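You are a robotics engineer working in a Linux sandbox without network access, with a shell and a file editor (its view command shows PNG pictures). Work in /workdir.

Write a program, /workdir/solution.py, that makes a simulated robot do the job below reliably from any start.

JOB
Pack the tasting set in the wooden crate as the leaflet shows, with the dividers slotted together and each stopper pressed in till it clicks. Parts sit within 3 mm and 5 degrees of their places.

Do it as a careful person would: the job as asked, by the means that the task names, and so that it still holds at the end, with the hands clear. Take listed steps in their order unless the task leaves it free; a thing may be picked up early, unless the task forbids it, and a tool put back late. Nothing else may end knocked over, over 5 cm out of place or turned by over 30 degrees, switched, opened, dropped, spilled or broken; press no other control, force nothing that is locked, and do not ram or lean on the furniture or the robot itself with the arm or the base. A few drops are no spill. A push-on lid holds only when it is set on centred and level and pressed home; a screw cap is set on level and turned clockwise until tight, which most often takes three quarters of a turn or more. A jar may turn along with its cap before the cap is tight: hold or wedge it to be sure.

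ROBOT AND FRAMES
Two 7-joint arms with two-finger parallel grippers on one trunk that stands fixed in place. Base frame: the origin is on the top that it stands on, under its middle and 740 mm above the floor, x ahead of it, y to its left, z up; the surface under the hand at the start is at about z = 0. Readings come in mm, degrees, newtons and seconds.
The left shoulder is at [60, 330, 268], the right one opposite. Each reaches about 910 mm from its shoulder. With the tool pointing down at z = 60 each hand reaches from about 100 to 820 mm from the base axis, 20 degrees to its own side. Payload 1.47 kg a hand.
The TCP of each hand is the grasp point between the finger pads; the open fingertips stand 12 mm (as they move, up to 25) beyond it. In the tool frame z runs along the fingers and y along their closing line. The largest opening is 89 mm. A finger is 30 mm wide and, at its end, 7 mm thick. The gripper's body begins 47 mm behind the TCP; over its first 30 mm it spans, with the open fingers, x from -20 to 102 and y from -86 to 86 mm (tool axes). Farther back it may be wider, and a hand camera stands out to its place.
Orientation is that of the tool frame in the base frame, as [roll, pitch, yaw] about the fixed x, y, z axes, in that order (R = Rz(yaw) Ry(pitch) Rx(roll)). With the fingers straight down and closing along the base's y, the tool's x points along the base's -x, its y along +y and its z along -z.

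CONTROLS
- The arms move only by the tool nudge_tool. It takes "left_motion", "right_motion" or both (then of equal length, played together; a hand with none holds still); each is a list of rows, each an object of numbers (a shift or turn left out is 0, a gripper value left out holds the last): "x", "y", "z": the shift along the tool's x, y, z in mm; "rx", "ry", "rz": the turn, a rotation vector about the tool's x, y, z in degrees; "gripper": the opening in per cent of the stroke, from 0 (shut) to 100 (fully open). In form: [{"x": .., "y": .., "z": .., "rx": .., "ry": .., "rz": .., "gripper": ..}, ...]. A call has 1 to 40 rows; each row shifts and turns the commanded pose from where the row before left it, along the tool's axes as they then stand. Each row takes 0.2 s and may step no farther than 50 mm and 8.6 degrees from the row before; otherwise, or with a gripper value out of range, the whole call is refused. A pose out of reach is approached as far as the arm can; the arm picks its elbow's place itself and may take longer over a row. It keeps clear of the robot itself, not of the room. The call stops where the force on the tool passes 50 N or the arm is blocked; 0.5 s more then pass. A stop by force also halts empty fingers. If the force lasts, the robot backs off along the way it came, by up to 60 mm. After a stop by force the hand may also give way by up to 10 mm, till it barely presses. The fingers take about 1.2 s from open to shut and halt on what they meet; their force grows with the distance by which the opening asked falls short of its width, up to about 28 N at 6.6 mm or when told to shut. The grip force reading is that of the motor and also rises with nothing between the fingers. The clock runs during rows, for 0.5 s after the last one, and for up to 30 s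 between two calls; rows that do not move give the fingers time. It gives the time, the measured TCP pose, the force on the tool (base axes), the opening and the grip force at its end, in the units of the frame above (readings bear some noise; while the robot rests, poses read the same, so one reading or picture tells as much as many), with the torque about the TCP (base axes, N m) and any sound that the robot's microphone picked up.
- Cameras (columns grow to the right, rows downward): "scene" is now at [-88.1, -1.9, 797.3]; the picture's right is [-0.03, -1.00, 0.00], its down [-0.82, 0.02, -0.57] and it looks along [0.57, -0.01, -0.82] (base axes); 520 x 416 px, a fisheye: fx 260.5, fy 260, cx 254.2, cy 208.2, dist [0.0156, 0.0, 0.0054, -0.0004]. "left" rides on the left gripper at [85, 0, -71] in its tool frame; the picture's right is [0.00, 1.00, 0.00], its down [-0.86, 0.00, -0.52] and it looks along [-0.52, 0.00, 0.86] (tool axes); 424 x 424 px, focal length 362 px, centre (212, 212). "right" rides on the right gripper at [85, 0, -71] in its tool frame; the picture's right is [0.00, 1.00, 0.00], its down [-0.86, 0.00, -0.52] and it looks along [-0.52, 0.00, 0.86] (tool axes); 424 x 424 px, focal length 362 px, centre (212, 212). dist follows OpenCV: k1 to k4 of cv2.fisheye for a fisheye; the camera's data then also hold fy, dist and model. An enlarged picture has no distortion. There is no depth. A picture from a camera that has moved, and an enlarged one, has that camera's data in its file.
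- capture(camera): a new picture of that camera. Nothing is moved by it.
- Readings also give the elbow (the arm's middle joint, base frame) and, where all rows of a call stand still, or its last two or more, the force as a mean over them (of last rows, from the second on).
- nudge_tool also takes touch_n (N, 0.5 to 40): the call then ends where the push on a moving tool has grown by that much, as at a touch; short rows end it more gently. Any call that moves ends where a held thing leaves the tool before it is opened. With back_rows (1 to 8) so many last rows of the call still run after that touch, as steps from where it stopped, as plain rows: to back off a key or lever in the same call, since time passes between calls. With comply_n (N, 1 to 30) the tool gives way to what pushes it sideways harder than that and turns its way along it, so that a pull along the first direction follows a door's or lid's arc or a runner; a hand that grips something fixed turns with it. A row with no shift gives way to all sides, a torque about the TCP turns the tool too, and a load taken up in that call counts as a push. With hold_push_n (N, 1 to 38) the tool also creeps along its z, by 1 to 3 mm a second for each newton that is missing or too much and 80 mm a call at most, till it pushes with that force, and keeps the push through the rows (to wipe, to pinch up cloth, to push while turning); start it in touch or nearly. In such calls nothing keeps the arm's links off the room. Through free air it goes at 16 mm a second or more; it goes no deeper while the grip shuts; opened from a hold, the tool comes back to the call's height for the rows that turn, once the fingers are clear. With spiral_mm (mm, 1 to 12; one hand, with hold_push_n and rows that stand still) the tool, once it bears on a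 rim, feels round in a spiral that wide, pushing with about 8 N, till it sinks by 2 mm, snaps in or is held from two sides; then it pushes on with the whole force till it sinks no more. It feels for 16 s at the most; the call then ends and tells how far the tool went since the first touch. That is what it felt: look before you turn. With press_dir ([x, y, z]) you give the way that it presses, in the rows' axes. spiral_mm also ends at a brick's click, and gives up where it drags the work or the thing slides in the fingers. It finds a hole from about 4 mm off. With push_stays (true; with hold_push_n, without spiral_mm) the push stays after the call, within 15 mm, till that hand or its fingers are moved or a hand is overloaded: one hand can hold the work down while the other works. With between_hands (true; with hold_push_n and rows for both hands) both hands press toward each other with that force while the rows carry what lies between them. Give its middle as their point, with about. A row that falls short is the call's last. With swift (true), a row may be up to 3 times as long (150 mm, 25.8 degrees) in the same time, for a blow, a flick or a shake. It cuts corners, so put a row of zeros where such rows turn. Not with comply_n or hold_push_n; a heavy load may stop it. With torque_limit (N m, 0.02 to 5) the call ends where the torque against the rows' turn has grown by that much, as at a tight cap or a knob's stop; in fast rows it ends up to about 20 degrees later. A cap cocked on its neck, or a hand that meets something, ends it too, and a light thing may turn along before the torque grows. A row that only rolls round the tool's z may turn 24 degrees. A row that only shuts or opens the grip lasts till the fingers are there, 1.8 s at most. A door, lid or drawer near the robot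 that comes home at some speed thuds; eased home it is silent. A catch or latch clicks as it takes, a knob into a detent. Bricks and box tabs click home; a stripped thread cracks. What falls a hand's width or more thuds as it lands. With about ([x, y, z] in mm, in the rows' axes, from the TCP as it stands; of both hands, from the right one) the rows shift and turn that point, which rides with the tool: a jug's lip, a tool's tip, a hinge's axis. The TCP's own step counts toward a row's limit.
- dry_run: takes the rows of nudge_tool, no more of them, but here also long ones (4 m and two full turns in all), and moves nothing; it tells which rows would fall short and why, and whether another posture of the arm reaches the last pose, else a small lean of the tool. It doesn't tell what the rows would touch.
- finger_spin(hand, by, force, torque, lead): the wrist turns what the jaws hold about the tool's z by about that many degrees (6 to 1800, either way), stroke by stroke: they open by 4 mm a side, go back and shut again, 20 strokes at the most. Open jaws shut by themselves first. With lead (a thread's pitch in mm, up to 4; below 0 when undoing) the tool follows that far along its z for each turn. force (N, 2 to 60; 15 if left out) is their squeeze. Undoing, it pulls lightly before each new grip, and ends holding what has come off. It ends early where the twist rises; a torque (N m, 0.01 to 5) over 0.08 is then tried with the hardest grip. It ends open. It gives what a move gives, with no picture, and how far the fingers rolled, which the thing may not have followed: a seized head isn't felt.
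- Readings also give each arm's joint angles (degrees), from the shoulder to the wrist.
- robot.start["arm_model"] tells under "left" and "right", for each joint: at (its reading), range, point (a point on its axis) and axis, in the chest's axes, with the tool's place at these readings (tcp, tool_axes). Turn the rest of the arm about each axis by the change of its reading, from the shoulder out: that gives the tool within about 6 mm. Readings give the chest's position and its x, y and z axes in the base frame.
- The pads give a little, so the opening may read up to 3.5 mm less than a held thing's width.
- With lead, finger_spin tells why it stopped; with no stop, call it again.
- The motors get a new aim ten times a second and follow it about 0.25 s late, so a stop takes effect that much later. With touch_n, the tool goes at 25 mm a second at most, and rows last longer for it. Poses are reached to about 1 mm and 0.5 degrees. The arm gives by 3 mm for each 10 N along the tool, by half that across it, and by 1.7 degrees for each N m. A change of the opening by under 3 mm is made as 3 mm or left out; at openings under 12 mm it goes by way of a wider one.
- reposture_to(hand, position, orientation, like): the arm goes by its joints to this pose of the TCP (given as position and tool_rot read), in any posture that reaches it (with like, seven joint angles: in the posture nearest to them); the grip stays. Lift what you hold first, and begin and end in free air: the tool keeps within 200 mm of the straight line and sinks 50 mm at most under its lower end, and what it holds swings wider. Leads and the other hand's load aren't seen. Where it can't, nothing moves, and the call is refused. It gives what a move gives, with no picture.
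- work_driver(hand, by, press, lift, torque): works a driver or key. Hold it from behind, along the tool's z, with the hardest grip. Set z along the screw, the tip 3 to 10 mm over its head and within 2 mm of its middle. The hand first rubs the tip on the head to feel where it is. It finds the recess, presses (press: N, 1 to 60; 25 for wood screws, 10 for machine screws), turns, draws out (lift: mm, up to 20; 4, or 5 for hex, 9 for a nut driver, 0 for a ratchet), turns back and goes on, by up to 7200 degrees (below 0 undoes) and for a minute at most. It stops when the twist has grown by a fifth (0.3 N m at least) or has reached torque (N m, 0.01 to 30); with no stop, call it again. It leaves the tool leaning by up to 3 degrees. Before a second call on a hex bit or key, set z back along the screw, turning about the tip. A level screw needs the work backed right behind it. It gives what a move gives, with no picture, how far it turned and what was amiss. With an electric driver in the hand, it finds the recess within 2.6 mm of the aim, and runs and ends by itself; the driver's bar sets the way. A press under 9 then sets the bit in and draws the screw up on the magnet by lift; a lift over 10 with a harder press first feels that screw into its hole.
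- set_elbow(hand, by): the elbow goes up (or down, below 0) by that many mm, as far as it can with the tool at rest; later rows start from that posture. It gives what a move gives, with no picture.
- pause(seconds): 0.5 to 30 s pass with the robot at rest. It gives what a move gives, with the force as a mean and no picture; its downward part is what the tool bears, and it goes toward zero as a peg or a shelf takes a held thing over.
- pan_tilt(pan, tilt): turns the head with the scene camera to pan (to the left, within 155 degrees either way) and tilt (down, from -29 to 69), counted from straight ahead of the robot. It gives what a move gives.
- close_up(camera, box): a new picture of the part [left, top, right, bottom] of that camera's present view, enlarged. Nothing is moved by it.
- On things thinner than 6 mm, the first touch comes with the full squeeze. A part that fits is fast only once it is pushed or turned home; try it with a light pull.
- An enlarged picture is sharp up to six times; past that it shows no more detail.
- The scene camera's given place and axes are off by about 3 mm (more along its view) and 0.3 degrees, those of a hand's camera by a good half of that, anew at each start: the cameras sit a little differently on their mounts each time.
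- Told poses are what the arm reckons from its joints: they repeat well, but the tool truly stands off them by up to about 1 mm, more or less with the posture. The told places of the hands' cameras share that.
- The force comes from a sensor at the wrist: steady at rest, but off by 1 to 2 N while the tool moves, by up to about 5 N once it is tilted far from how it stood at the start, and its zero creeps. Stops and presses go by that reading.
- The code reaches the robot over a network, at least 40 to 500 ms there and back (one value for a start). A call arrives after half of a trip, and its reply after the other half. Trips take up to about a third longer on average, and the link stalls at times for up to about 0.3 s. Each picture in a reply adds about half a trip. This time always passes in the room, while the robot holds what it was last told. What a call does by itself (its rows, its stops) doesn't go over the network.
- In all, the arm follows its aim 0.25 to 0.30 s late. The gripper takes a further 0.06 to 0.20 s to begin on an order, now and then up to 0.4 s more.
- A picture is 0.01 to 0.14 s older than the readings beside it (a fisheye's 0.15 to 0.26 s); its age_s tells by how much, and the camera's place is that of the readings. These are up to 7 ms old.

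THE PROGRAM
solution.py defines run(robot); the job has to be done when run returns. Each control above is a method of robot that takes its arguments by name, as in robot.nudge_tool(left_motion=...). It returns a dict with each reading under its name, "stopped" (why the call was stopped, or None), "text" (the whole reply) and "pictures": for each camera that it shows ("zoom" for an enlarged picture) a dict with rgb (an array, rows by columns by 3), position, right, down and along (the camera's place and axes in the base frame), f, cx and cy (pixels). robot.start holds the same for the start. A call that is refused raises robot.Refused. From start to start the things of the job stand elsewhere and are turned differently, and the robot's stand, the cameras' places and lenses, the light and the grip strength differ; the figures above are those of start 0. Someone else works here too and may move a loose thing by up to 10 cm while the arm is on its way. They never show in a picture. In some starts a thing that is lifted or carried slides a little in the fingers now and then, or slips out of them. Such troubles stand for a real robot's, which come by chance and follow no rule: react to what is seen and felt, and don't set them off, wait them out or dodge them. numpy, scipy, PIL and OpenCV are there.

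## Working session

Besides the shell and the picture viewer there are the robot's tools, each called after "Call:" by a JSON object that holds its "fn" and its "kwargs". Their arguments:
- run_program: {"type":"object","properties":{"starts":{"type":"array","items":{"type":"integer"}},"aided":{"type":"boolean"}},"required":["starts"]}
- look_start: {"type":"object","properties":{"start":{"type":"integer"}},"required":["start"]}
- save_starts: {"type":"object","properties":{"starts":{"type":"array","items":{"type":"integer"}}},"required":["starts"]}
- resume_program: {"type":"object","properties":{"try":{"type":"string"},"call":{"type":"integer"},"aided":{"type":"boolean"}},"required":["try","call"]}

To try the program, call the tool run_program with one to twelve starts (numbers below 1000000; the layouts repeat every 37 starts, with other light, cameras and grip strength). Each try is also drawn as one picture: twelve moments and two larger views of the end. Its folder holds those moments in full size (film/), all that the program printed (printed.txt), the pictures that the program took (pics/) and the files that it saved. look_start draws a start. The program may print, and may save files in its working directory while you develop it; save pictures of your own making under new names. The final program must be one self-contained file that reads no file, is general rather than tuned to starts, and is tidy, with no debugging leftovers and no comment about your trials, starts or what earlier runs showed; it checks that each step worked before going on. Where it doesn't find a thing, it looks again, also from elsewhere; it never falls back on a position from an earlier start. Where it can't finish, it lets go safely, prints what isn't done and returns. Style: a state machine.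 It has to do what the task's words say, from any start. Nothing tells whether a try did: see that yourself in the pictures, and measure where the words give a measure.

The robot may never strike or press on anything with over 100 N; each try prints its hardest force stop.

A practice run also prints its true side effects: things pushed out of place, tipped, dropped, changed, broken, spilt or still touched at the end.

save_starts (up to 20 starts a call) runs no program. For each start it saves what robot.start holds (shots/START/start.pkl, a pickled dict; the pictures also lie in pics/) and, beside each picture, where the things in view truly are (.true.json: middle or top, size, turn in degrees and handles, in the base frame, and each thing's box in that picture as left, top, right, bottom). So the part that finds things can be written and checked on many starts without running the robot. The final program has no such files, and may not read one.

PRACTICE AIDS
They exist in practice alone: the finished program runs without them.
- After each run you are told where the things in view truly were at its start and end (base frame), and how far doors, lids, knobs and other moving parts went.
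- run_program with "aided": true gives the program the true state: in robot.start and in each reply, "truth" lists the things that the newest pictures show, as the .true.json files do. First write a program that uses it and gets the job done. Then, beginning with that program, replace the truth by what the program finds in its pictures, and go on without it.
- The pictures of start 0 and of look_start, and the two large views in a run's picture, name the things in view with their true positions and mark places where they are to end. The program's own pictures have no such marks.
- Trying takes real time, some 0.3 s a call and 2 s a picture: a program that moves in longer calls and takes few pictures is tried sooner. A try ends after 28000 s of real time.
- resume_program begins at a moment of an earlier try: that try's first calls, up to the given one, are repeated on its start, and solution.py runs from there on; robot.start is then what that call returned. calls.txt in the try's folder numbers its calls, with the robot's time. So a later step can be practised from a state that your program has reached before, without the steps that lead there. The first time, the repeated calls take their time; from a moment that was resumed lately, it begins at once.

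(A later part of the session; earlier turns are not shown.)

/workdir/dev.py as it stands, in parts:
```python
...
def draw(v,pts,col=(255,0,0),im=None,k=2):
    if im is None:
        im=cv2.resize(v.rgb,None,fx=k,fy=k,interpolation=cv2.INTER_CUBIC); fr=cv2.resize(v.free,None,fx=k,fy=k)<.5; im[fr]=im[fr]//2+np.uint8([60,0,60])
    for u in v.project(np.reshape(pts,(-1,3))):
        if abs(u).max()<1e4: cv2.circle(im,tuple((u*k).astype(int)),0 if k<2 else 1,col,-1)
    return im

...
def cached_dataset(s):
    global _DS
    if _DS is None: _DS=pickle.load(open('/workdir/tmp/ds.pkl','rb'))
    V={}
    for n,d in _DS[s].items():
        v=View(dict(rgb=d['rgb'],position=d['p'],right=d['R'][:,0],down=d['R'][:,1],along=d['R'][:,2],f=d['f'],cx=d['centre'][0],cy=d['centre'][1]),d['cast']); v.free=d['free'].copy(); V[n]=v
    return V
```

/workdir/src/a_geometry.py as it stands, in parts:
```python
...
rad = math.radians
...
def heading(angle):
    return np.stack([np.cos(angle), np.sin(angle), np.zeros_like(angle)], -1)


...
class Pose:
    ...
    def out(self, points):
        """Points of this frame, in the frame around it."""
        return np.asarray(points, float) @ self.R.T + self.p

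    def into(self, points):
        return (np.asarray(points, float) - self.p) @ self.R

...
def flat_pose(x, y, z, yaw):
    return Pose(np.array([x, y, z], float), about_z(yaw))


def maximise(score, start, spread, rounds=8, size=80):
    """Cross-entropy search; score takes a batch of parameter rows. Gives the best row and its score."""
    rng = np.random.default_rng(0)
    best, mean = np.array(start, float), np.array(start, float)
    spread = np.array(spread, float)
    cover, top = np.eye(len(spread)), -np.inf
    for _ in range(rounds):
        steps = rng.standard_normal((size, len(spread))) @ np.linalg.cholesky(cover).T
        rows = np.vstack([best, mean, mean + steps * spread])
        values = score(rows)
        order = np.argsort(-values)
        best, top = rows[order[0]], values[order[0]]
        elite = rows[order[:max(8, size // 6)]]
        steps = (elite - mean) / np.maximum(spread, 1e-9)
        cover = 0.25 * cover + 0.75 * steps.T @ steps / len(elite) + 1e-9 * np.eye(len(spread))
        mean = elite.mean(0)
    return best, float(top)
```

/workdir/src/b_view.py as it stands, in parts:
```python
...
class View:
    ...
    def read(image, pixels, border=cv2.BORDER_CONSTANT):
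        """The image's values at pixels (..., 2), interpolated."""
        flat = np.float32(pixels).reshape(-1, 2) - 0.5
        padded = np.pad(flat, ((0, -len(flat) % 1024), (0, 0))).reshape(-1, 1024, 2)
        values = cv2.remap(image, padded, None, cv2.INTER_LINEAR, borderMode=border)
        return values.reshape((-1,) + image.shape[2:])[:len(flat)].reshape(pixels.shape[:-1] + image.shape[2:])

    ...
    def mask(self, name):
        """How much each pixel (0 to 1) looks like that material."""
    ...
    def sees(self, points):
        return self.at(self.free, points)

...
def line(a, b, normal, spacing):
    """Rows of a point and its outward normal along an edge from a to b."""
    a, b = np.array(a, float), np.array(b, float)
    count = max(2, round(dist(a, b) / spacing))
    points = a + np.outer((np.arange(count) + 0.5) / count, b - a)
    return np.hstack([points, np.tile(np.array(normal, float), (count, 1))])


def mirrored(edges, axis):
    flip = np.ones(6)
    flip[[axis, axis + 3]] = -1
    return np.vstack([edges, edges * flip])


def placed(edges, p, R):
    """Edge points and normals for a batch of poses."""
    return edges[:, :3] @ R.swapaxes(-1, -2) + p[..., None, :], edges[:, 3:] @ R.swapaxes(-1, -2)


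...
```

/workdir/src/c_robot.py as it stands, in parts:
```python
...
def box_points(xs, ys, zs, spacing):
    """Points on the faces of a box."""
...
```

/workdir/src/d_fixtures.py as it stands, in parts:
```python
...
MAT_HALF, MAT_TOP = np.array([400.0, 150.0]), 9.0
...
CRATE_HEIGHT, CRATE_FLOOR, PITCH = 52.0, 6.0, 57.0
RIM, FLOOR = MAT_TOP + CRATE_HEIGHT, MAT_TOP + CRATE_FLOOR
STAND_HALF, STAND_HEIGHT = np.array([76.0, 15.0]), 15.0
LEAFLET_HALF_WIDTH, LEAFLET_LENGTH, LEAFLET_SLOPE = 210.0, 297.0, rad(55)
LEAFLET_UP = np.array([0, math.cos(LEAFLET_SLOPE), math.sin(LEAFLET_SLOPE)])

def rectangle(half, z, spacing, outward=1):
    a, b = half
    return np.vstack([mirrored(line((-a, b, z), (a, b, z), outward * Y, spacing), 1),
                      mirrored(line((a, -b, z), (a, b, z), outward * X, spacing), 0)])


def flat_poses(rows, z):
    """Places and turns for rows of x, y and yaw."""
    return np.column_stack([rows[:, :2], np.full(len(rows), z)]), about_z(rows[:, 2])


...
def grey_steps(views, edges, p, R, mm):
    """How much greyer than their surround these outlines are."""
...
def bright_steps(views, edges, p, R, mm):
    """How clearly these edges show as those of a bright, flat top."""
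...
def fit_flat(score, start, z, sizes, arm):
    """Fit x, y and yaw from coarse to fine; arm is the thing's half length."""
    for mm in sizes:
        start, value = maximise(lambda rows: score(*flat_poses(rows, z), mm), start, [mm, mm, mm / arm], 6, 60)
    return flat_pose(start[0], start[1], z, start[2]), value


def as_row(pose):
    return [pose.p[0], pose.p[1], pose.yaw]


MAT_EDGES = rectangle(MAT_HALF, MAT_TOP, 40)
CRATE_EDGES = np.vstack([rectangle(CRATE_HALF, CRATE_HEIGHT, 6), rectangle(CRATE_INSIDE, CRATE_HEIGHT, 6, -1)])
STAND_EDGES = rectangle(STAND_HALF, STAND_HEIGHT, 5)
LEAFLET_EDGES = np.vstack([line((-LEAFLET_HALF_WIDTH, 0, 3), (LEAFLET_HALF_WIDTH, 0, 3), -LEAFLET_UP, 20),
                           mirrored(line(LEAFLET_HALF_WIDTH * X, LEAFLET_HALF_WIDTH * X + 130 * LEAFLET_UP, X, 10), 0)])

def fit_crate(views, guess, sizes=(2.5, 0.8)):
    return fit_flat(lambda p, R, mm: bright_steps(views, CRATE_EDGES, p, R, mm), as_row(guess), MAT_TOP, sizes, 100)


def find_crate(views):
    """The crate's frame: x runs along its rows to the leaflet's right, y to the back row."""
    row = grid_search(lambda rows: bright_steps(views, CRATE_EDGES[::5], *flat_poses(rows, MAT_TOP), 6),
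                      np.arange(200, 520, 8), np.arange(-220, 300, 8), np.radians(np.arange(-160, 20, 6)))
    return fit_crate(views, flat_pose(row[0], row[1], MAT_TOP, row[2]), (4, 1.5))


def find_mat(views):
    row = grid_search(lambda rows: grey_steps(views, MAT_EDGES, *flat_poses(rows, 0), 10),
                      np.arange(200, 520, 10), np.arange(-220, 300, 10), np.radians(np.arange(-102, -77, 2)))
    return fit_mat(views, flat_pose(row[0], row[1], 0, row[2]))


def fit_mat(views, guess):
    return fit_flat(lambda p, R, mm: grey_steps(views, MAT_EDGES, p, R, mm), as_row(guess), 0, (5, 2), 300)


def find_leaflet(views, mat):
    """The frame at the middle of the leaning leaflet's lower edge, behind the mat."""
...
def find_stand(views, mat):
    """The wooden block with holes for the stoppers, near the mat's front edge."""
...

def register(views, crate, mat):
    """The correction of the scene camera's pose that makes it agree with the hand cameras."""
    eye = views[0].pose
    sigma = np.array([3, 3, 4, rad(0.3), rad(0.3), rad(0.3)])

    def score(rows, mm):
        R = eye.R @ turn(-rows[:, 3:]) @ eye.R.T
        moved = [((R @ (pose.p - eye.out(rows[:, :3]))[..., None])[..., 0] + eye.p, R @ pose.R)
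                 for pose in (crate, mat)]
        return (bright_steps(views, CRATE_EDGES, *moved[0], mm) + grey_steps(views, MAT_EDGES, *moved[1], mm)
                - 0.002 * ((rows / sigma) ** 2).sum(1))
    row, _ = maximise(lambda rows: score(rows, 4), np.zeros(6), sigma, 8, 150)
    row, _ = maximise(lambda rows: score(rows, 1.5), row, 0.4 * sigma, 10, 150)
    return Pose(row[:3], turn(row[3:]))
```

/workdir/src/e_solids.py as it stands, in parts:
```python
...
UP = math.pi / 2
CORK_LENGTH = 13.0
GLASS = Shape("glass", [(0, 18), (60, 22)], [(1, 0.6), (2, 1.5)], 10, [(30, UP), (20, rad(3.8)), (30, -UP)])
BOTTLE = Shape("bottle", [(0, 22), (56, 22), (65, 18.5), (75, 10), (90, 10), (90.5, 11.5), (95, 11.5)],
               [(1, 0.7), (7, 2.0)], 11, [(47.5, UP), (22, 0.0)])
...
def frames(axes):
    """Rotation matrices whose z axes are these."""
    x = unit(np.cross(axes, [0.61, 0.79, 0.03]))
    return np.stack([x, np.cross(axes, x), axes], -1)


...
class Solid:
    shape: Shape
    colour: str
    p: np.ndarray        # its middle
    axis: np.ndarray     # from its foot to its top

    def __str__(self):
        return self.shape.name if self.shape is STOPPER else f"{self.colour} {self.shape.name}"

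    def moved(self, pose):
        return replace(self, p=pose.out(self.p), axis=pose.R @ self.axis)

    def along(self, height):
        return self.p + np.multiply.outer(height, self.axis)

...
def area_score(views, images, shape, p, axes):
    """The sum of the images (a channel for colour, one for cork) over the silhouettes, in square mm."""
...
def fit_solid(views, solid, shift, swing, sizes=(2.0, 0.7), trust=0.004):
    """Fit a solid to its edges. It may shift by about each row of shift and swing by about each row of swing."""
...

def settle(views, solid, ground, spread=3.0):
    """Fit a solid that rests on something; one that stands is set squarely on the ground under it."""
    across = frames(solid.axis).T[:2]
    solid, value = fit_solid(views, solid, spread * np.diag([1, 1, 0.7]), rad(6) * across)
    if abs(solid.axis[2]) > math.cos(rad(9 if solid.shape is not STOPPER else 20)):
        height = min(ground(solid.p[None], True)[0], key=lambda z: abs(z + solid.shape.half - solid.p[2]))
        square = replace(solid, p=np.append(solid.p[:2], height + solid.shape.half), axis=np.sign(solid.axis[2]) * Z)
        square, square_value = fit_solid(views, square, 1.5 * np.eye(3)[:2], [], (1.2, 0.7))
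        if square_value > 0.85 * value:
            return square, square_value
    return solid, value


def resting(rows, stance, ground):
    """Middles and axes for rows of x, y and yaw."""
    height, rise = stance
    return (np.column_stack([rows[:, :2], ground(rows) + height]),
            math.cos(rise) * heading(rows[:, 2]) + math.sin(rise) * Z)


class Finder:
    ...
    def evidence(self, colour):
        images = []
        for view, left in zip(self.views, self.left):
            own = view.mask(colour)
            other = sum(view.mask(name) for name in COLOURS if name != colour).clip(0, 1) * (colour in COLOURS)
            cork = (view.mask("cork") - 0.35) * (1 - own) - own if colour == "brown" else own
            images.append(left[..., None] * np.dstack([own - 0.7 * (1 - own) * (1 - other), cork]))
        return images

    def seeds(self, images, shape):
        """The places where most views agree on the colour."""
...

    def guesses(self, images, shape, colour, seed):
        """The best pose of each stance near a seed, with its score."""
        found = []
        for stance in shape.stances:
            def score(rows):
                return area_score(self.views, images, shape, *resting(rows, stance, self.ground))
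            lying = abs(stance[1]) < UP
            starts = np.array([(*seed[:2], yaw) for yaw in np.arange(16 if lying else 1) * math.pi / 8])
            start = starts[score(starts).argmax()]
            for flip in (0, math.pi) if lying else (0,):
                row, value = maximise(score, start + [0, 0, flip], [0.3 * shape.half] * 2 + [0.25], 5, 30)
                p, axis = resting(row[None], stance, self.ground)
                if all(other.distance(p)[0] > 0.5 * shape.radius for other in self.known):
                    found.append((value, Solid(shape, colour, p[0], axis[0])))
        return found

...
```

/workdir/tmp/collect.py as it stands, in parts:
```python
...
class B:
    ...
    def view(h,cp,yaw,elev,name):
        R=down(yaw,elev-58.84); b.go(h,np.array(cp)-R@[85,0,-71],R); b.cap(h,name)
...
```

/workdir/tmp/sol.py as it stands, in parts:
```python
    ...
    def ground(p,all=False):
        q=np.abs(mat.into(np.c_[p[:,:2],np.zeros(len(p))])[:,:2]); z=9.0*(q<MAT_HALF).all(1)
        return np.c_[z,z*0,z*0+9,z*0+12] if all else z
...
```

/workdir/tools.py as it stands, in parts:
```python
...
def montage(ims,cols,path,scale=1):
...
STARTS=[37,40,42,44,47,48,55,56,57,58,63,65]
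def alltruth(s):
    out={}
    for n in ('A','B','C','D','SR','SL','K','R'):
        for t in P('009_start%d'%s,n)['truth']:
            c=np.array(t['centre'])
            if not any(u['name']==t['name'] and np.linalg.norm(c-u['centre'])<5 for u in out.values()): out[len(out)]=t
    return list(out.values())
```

View /workdir/tmp/m.png

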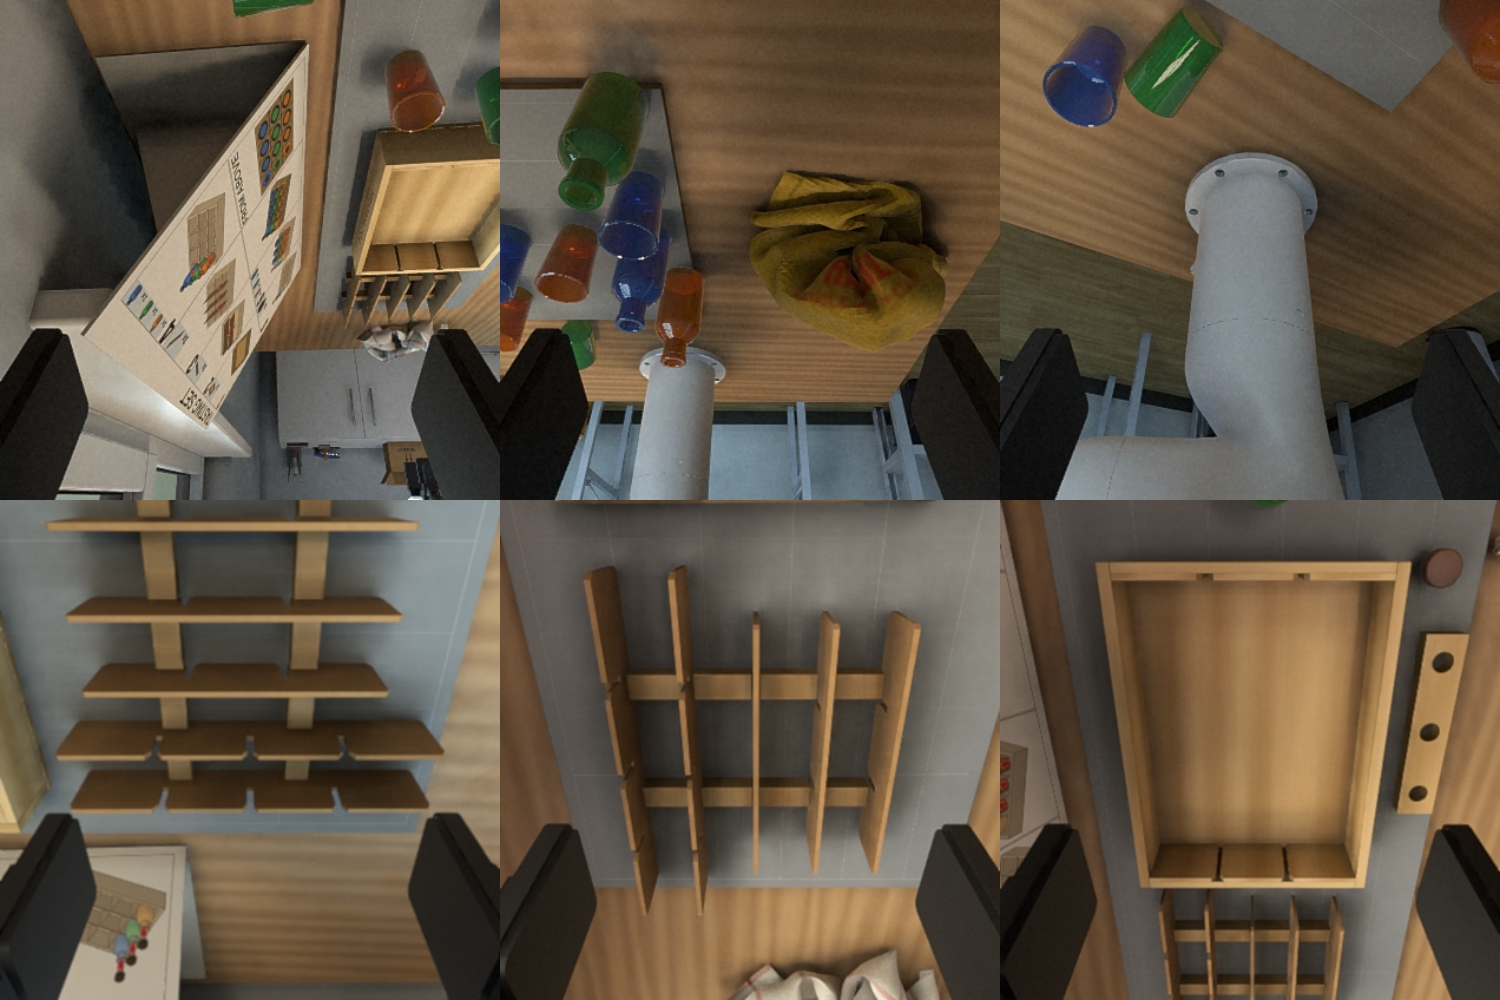

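```bash
cd /workdir
python - <<'EOF'
s=open('src/d_fixtures.py').read()
s=s.replace("210.0, 297.0, rad(55)","210.0, 297.0, rad(59)")
s=s.replace('''def rectangle(half, z, spacing, outward=1):
    a, b = half
    return np.vstack([mirrored(line((-a, b, z), (a, b, z), outward * Y, spacing), 1),
                      mirrored(line((a, -b, z), (a, b, z), outward * X, spacing), 0)])
''','''def rectangle(half, z, spacing, outward=1):
    """Its edges; the short sides are sampled more densely, so that they count about as much as the long ones."""
    a, b = half
    return np.vstack([mirrored(line((-a, b, z), (a, b, z), outward * Y, spacing), 1),
                      mirrored(line((a, -b, z), (a, b, z), outward * X, spacing * max(b / a, 0.35)), 0)])
''')
s=s.replace("130 * LEAFLET_UP, X, 10), 0)])","200 * LEAFLET_UP, X, 10), 0)])")
s=s.replace('''def register(views''','''def stand_holes(stand):
    return stand.out([(x, 0, STAND_HEIGHT) for x in (-STAND_PITCH, 0, STAND_PITCH)])


def register(views''').replace("STAND_HALF, STAND_HEIGHT = np.array([76.0, 15.0]), 15.0","STAND_HALF, STAND_HEIGHT, STAND_PITCH = np.array([76.0, 15.0]), 15.0, 55.0")
open('src/d_fixtures.py','w').write(s)

s=open('src/e_solids.py').read()
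a=s.index('def settle'); b=s.index('def resting')
s=s[:a]+'''def settle(views, solid, ground, spread=3.0):
    """Fit a solid that rests on something. One that stands is set squarely on the ground, unless it plainly leans."""
    square, square_value = None, -1.0
    if abs(solid.axis[2]) > math.cos(rad(7)):
        square, _ = fit_solid(views, solid, spread * np.eye(3)[:2], [], (2.0,))
        square = replace(square, p=np.append(square.p[:2], ground(square.p[None])[0] + solid.shape.half),
                         axis=np.sign(solid.axis[2]) * Z)
        square, square_value = fit_solid(views, square, 1.5 * np.eye(3)[:2], [], (1.2, 0.7))
        feet = square.p + 0.8 * solid.shape.radius * heading(np.arange(8) * math.pi / 4)
        if np.ptp(ground(feet)) < 1 and square_value > GOOD_FIT:
            return square, square_value
    free, value = fit_solid(views, solid, spread * np.diag([1, 1, 0.7]), rad(7) * frames(solid.axis).T[:2])
    return (square, square_value) if square_value > 0.87 * value else (free, value)


'''+s[b:]
s=s.replace("CORK_LENGTH = 13.0\n","CORK_LENGTH = 13.0\nGOOD_FIT = 0.38      # the edge score of a solid that is really there\n")
s=s.replace('''            other = sum(view.mask(name) for name in COLOURS if name != colour).clip(0, 1) * (colour in COLOURS)
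''','''            other = sum(view.mask(name) for name in COLOURS if name != colour) + 0.6 * view.mask("yellow")
            other = other.clip(0, 1) * (colour in COLOURS)
''')
a=s.index('    def guesses')
s=s[:a]+'''    def guesses(self, views, images, shape, colour, seed):
        """The best pose of each stance near a seed, with its score."""
        found = []
        for stance in shape.stances:
            def score(rows):
                return area_score(views, images, shape, *resting(rows, stance, self.ground))
            lying = abs(stance[1]) < UP
            starts = np.array([(*seed[:2], yaw) for yaw in np.arange(16 if lying else 1) * math.pi / 8])
            start = starts[score(starts).argmax()]
            for flip in (0, math.pi) if lying else (0,):
                row, value = maximise(score, start + [0, 0, flip], [0.3 * shape.half] * 2 + [0.25], 5, 30)
                p, axis = resting(row[None], stance, self.ground)
                if all(other.distance(p)[0] > 0.5 * shape.radius for other in self.known):
                    found.append((value, Solid(shape, colour, p[0], axis[0])))
        return found

    def next(self, shapes, colour):
        """The best solid of these shapes and this colour, if there is one."""
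        evidence = self.evidence(colour)
        for seed in self.seeds(evidence, shapes[0])[:4]:
            near = seed + 30 * heading(np.arange(4) * UP)
            views, images = zip(*[pair for pair in zip(self.views, evidence) if pair[0].sees(near).any()])
            options = [option for shape in shapes for option in self.guesses(views, images, shape, colour, seed)]
            options.sort(key=lambda option: -option[0])
            top, fits = options[0][0] if options else 0.0, []
            for area, guess in options[:4]:
                if area > 0.6 * max(top, guess.shape.radius ** 2):
                    solid, solid.fit = settle(views, guess, self.ground)
                    area = area_score(views, images, solid.shape, solid.p[None], solid.axis[None])[0]
                    doubt = (solid.shape is GLASS) * (0.25 if solid.axis[2] < -0.5 else 0.1)    # it fits inside a bottle
                    fits.append((solid.fit + area / top - doubt, solid))
            if fits:
                return max(fits, key=lambda fit: fit[0])[1]
        return None
'''
s=s.replace('''    axis: np.ndarray     # from its foot to its top
''','''    axis: np.ndarray     # from its foot to its top
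    fit: float = 0.0     # how well it lay on the edges in the pictures
''')
open('src/e_solids.py','w').write(s)
EOF
cat > src/f_dividers.py <<'EOF'

# ---------------------------------------------------------------- dividers

LONG, SHORT, DIVIDER_HEIGHT, DIVIDER_THICKNESS, SLOT_MOUTH = 231.0, 166.0, 45.0, 3.0, 10.0


def top_edges(length, spacing):
    """The long edges of a divider's top. Its frame lies at the middle of its foot, with x along it."""
    edges = mirrored(line((-length / 2, DIVIDER_THICKNESS / 2, DIVIDER_HEIGHT),
                          (length / 2, DIVIDER_THICKNESS / 2, DIVIDER_HEIGHT), Y, spacing), 1)
    from_slot = np.abs(edges[:, :1] - [-PITCH, 0, PITCH]).min(1)
    return edges[from_slot > SLOT_MOUTH / 2] if length == LONG else edges


def divider_score(views, length, p, R, mm):
    """How clearly a standing divider shows: by its bright top, and by its ends against the mat."""
    x, top = length / 2, DIVIDER_HEIGHT
    tips = mirrored(line((x, -1, top), (x, 1, top), X, 0.7), 0)
    ends = mirrored(line((x, 0, 8), (x, 0, top), X, 4), 0)
    return (0.6 * bright_steps(views, top_edges(length, 4 * max(mm, 2)), p, R, min(mm, 2))
            + 0.15 * bright_steps(views, tips, p, R, mm) - 0.25 * grey_steps(views, ends, p, R, mm))


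@dataclass(eq=False)
class Divider:
    length: float
    pose: Pose

    def __str__(self):
        return "long divider" if self.length == LONG else "short divider"

    def moved(self, pose):
        return replace(self, pose=pose @ self.pose)

    def skin(self):
        return self.pose.out(box_points((-self.length / 2, self.length / 2), (0, 0), (0, DIVIDER_HEIGHT), 15))

    def distance(self, points):
        return box_distance(self.pose.into(points) - DIVIDER_HEIGHT / 2 * Z,
                            np.array([self.length, DIVIDER_THICKNESS, DIVIDER_HEIGHT]) / 2)


def fit_divider(views, divider, sizes=(2.0, 0.8)):
    pose, value = fit_flat(lambda p, R, mm: divider_score(views, divider.length, p, R, mm),
                           as_row(divider.pose), MAT_TOP, sizes, 100)
    return replace(divider, pose=pose), value


def find_dividers(views, mat, lengths):
    """The dividers of these lengths that stand in the rack, on the left part of the mat."""
    rows = np.stack(np.meshgrid(np.arange(-330, -200, 8.0), np.arange(-120, 140, 1.5), np.radians([-2, 0, 2])), -1).reshape(-1, 3)
    rows = np.column_stack([mat.out(rows * [1, 1, 0])[:, :2], rows[:, 2] + mat.yaw])
    found, scores = [], {length: divider_score(views, length, *flat_poses(rows, MAT_TOP), 4) for length in set(lengths)}
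    for length in sorted(lengths, reverse=True):
        free = np.ones(len(rows), bool)
        for other in found:
            free &= np.abs(other.pose.into(rows)[:, 1]) > 25
        x, y, yaw = rows[free][scores[length][free].argmax()]
        divider, value = fit_divider(views, Divider(length, flat_pose(x, y, MAT_TOP, yaw)), (4, 2, 0.8))
        divider.q = value
        if value > 0.25:
            found.append(divider)
    return found


DIVIDER_SEATS = ([Divider(LONG, flat_pose(0, y, CRATE_FLOOR, 0)) for y in (PITCH / 2, -PITCH / 2)]
                 + [Divider(SHORT, flat_pose(x, 0, CRATE_FLOOR, math.pi / 2)) for x in (0, PITCH, -PITCH)])


def grid_edges(seats):
    """The edges of the crate's rim and of the dividers that sit in it."""
    return np.vstack([CRATE_EDGES] + [np.hstack(placed(top_edges(seat.length, 7), seat.pose.p, seat.pose.R)) for seat in seats])
EOF
python - <<'EOF'
s=open('/workdir/src/a_geometry.py').read()
s=s.replace('''def maximise(''','''def box_distance(points, half):
    """How far points lie outside a box around the origin; inside it, below zero."""
    outside = np.abs(points) - half
    return np.linalg.norm(outside.clip(0), axis=-1) + outside.max(-1).clip(None, 0)


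def maximise(''')
open('/workdir/src/a_geometry.py','w').write(s)
EOF
cat > tmp/fix.py <<'EOF'
exec(open('/workdir/dev.py').read())
ims=[]
for s in STARTS:
    V=cached_dataset(s); T=alltruth(s); d=max([t['centre'] for t in T if 'short' in t['name']]); c0=np.array([d[0],d[1]-260,0])
    S=[V['SL'],V['SR']]; H=[V[n] for n in 'ABCD']
    crate,q=find_crate(S); mat,qm=find_mat(S); C,qc=fit_crate([V['C']],crate,(5,2.5,.8))
    mat2,qm2=fit_mat(H+[V['R']],mat); mount=register(S,C,mat2)
    for v in S: v.pose=v.pose@mount
    leaf,ql=find_leaflet(S+[V['A'],V['C']],mat2); st,qs=find_stand(S+[V['C'],V['B'],V['K']],mat2); t0=time.time()
    D=find_dividers([V['R'],V['SL']],mat2,[LONG]*2+[SHORT]*3)
    err=[min([(x.pose.p-t['centre'])[:2] for t in T if str(x)==t['name']],key=dist) for x in D]
    print(s,'mat',(mat2.p-c0)[:2],'%.1f %.2f'%(np.degrees(mat2.yaw),qm),'leaf',(leaf.p-c0)[:2],'%.0f %.2f'%(np.degrees(leaf.yaw),ql),'st',(st.p-c0)[:2],'%.2f'%qs,'div',np.ravel(err),'%.2f'%min(x.q for x in D),'t %.1f'%(time.time()-t0))
    if s in (56,47):
      for n in ('SL','C','K'):
        ims.append(cv2.resize(draw(V[n],np.vstack([mat2.out(MAT_EDGES[:,:3]),leaf.out(LEAFLET_EDGES[:,:3]),st.out(STAND_EDGES[:,:3]),stand_holes(st)]+[x.pose.out(top_edges(x.length,10)[:,:3]) for x in D])),(600,600),interpolation=cv2.INTER_AREA))
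montage(ims,3,'tmp/m.png')
EOF
python tmp/fix.py
```

```text
37 mat [-7.7 -2.4] -89.9 0.27 leaf [164.5   3.7] -88 0.45 st [-135.6   -1.4] 0.53 div [ 1.2 -1.   1.3 -0.8  1.1 -2.5  1.4 -2.   1.6 -1.5] 0.46 t 0.4
40 mat [-9.6 -1.4] -90.0 0.33 leaf [168.3 -15.4] -91 0.41 st [-137.7   -0.9] 0.78 div [ -1.2  -0.1 -41.  -42.1  -0.4  -1.1  -0.7  -1.4  78.2 -24. ] 0.36 t 0.4
42 mat [-8.5 -0.5] -90.0 0.28 leaf [169.6  -0.9] -91 0.42 st [-137.3   -0.2] 0.48 div [ -0.3  -0.5 -79.9  22.7  -0.2  -1.7   0.1  -1.4  78.8 -24.5] 0.36 t 0.4
44 mat [-9.8 -1.5] -89.8 0.32 leaf [162.4  16.2] -89 0.40 st [-137.9   -0.8] 0.49 div [-0.9 -0.3 -1.   0.1 -0.8 -2.8 -0.5 -2.1 -0.4 -1.3] 0.45 t 0.4
47 mat [-8.8 -2.4] -90.0 0.30 leaf [159.1  10. ] -90 0.36 st [-137.1   -0.3] 0.55 div [ 0.3  0.2  0.   0.6  0.6 -0.3  0.5 -1.8  0.5 -1.1] 0.37 t 0.4
48 mat [-10.2   0.3] -90.0 0.32 leaf [163.3  16.2] -90 0.41 st [-138.3    0.6] 0.75 div [-0.8  0.2 -0.7  0.8 -0.8 -0.3 -0.6 -0.5 -0.5 -0.2] 0.48 t 0.4
55 mat [-9.6 -0.3] -89.9 0.30 leaf [169.4 -10. ] -92 0.24 st [-137.6   -0.3] 0.74 div [-0.4 -0.5 -0.7 -0.1 -0.4 -1.1 -0.4 -1.2 -0.4 -0.9] 0.45 t 0.4
56 mat [-9.8  0.4] -90.1 0.36 leaf [169.3  87.6] -90 0.43 st [-137.7    1.2] 0.66 div [0.4 0.4 0.5 0.8 0.4 0.3 0.5 0.5 0.4 0.2] 0.44 t 0.4
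57 mat [-9.  -2.4] -89.9 0.29 leaf [167.3  -1.5] -91 0.46 st [-137.    -1.8] 0.54 div [ -0.2  -0.2 -40.  -42.3   0.2  -1.7   0.5  -1.   80.  -24.1] 0.41 t 0.4
58 mat [-10.    1.1] -89.9 0.27 leaf [158.7 -19.4] -91 0.39 st [-138.     1.2] 0.62 div [-0.3 -0.4 -0.2  0.1 -0.2 -0.3 -0.2 -0.3 -0.1 -0.2] 0.46 t 0.4
63 mat [-10.5   1.1] -89.9 0.29 leaf [159.3   1.4] -90 0.39 st [-138.1    0. ] 0.81 div [-0.5 -0.4 -0.4  0.2 -0.5 -0.7 -0.2 -0.7 -0.3 -0.8] 0.46 t 0.4
65 mat [-10.8   1.8] -89.9 0.26 leaf [163.8  21.3] -90 0.34 st [-138.3    1.6] 0.35 div [ -0.7  -0.6 -40.6  23.9  -0.5  -0.2  -0.6  -0.7  79.5 -24.6] 0.38 t 0.5
```

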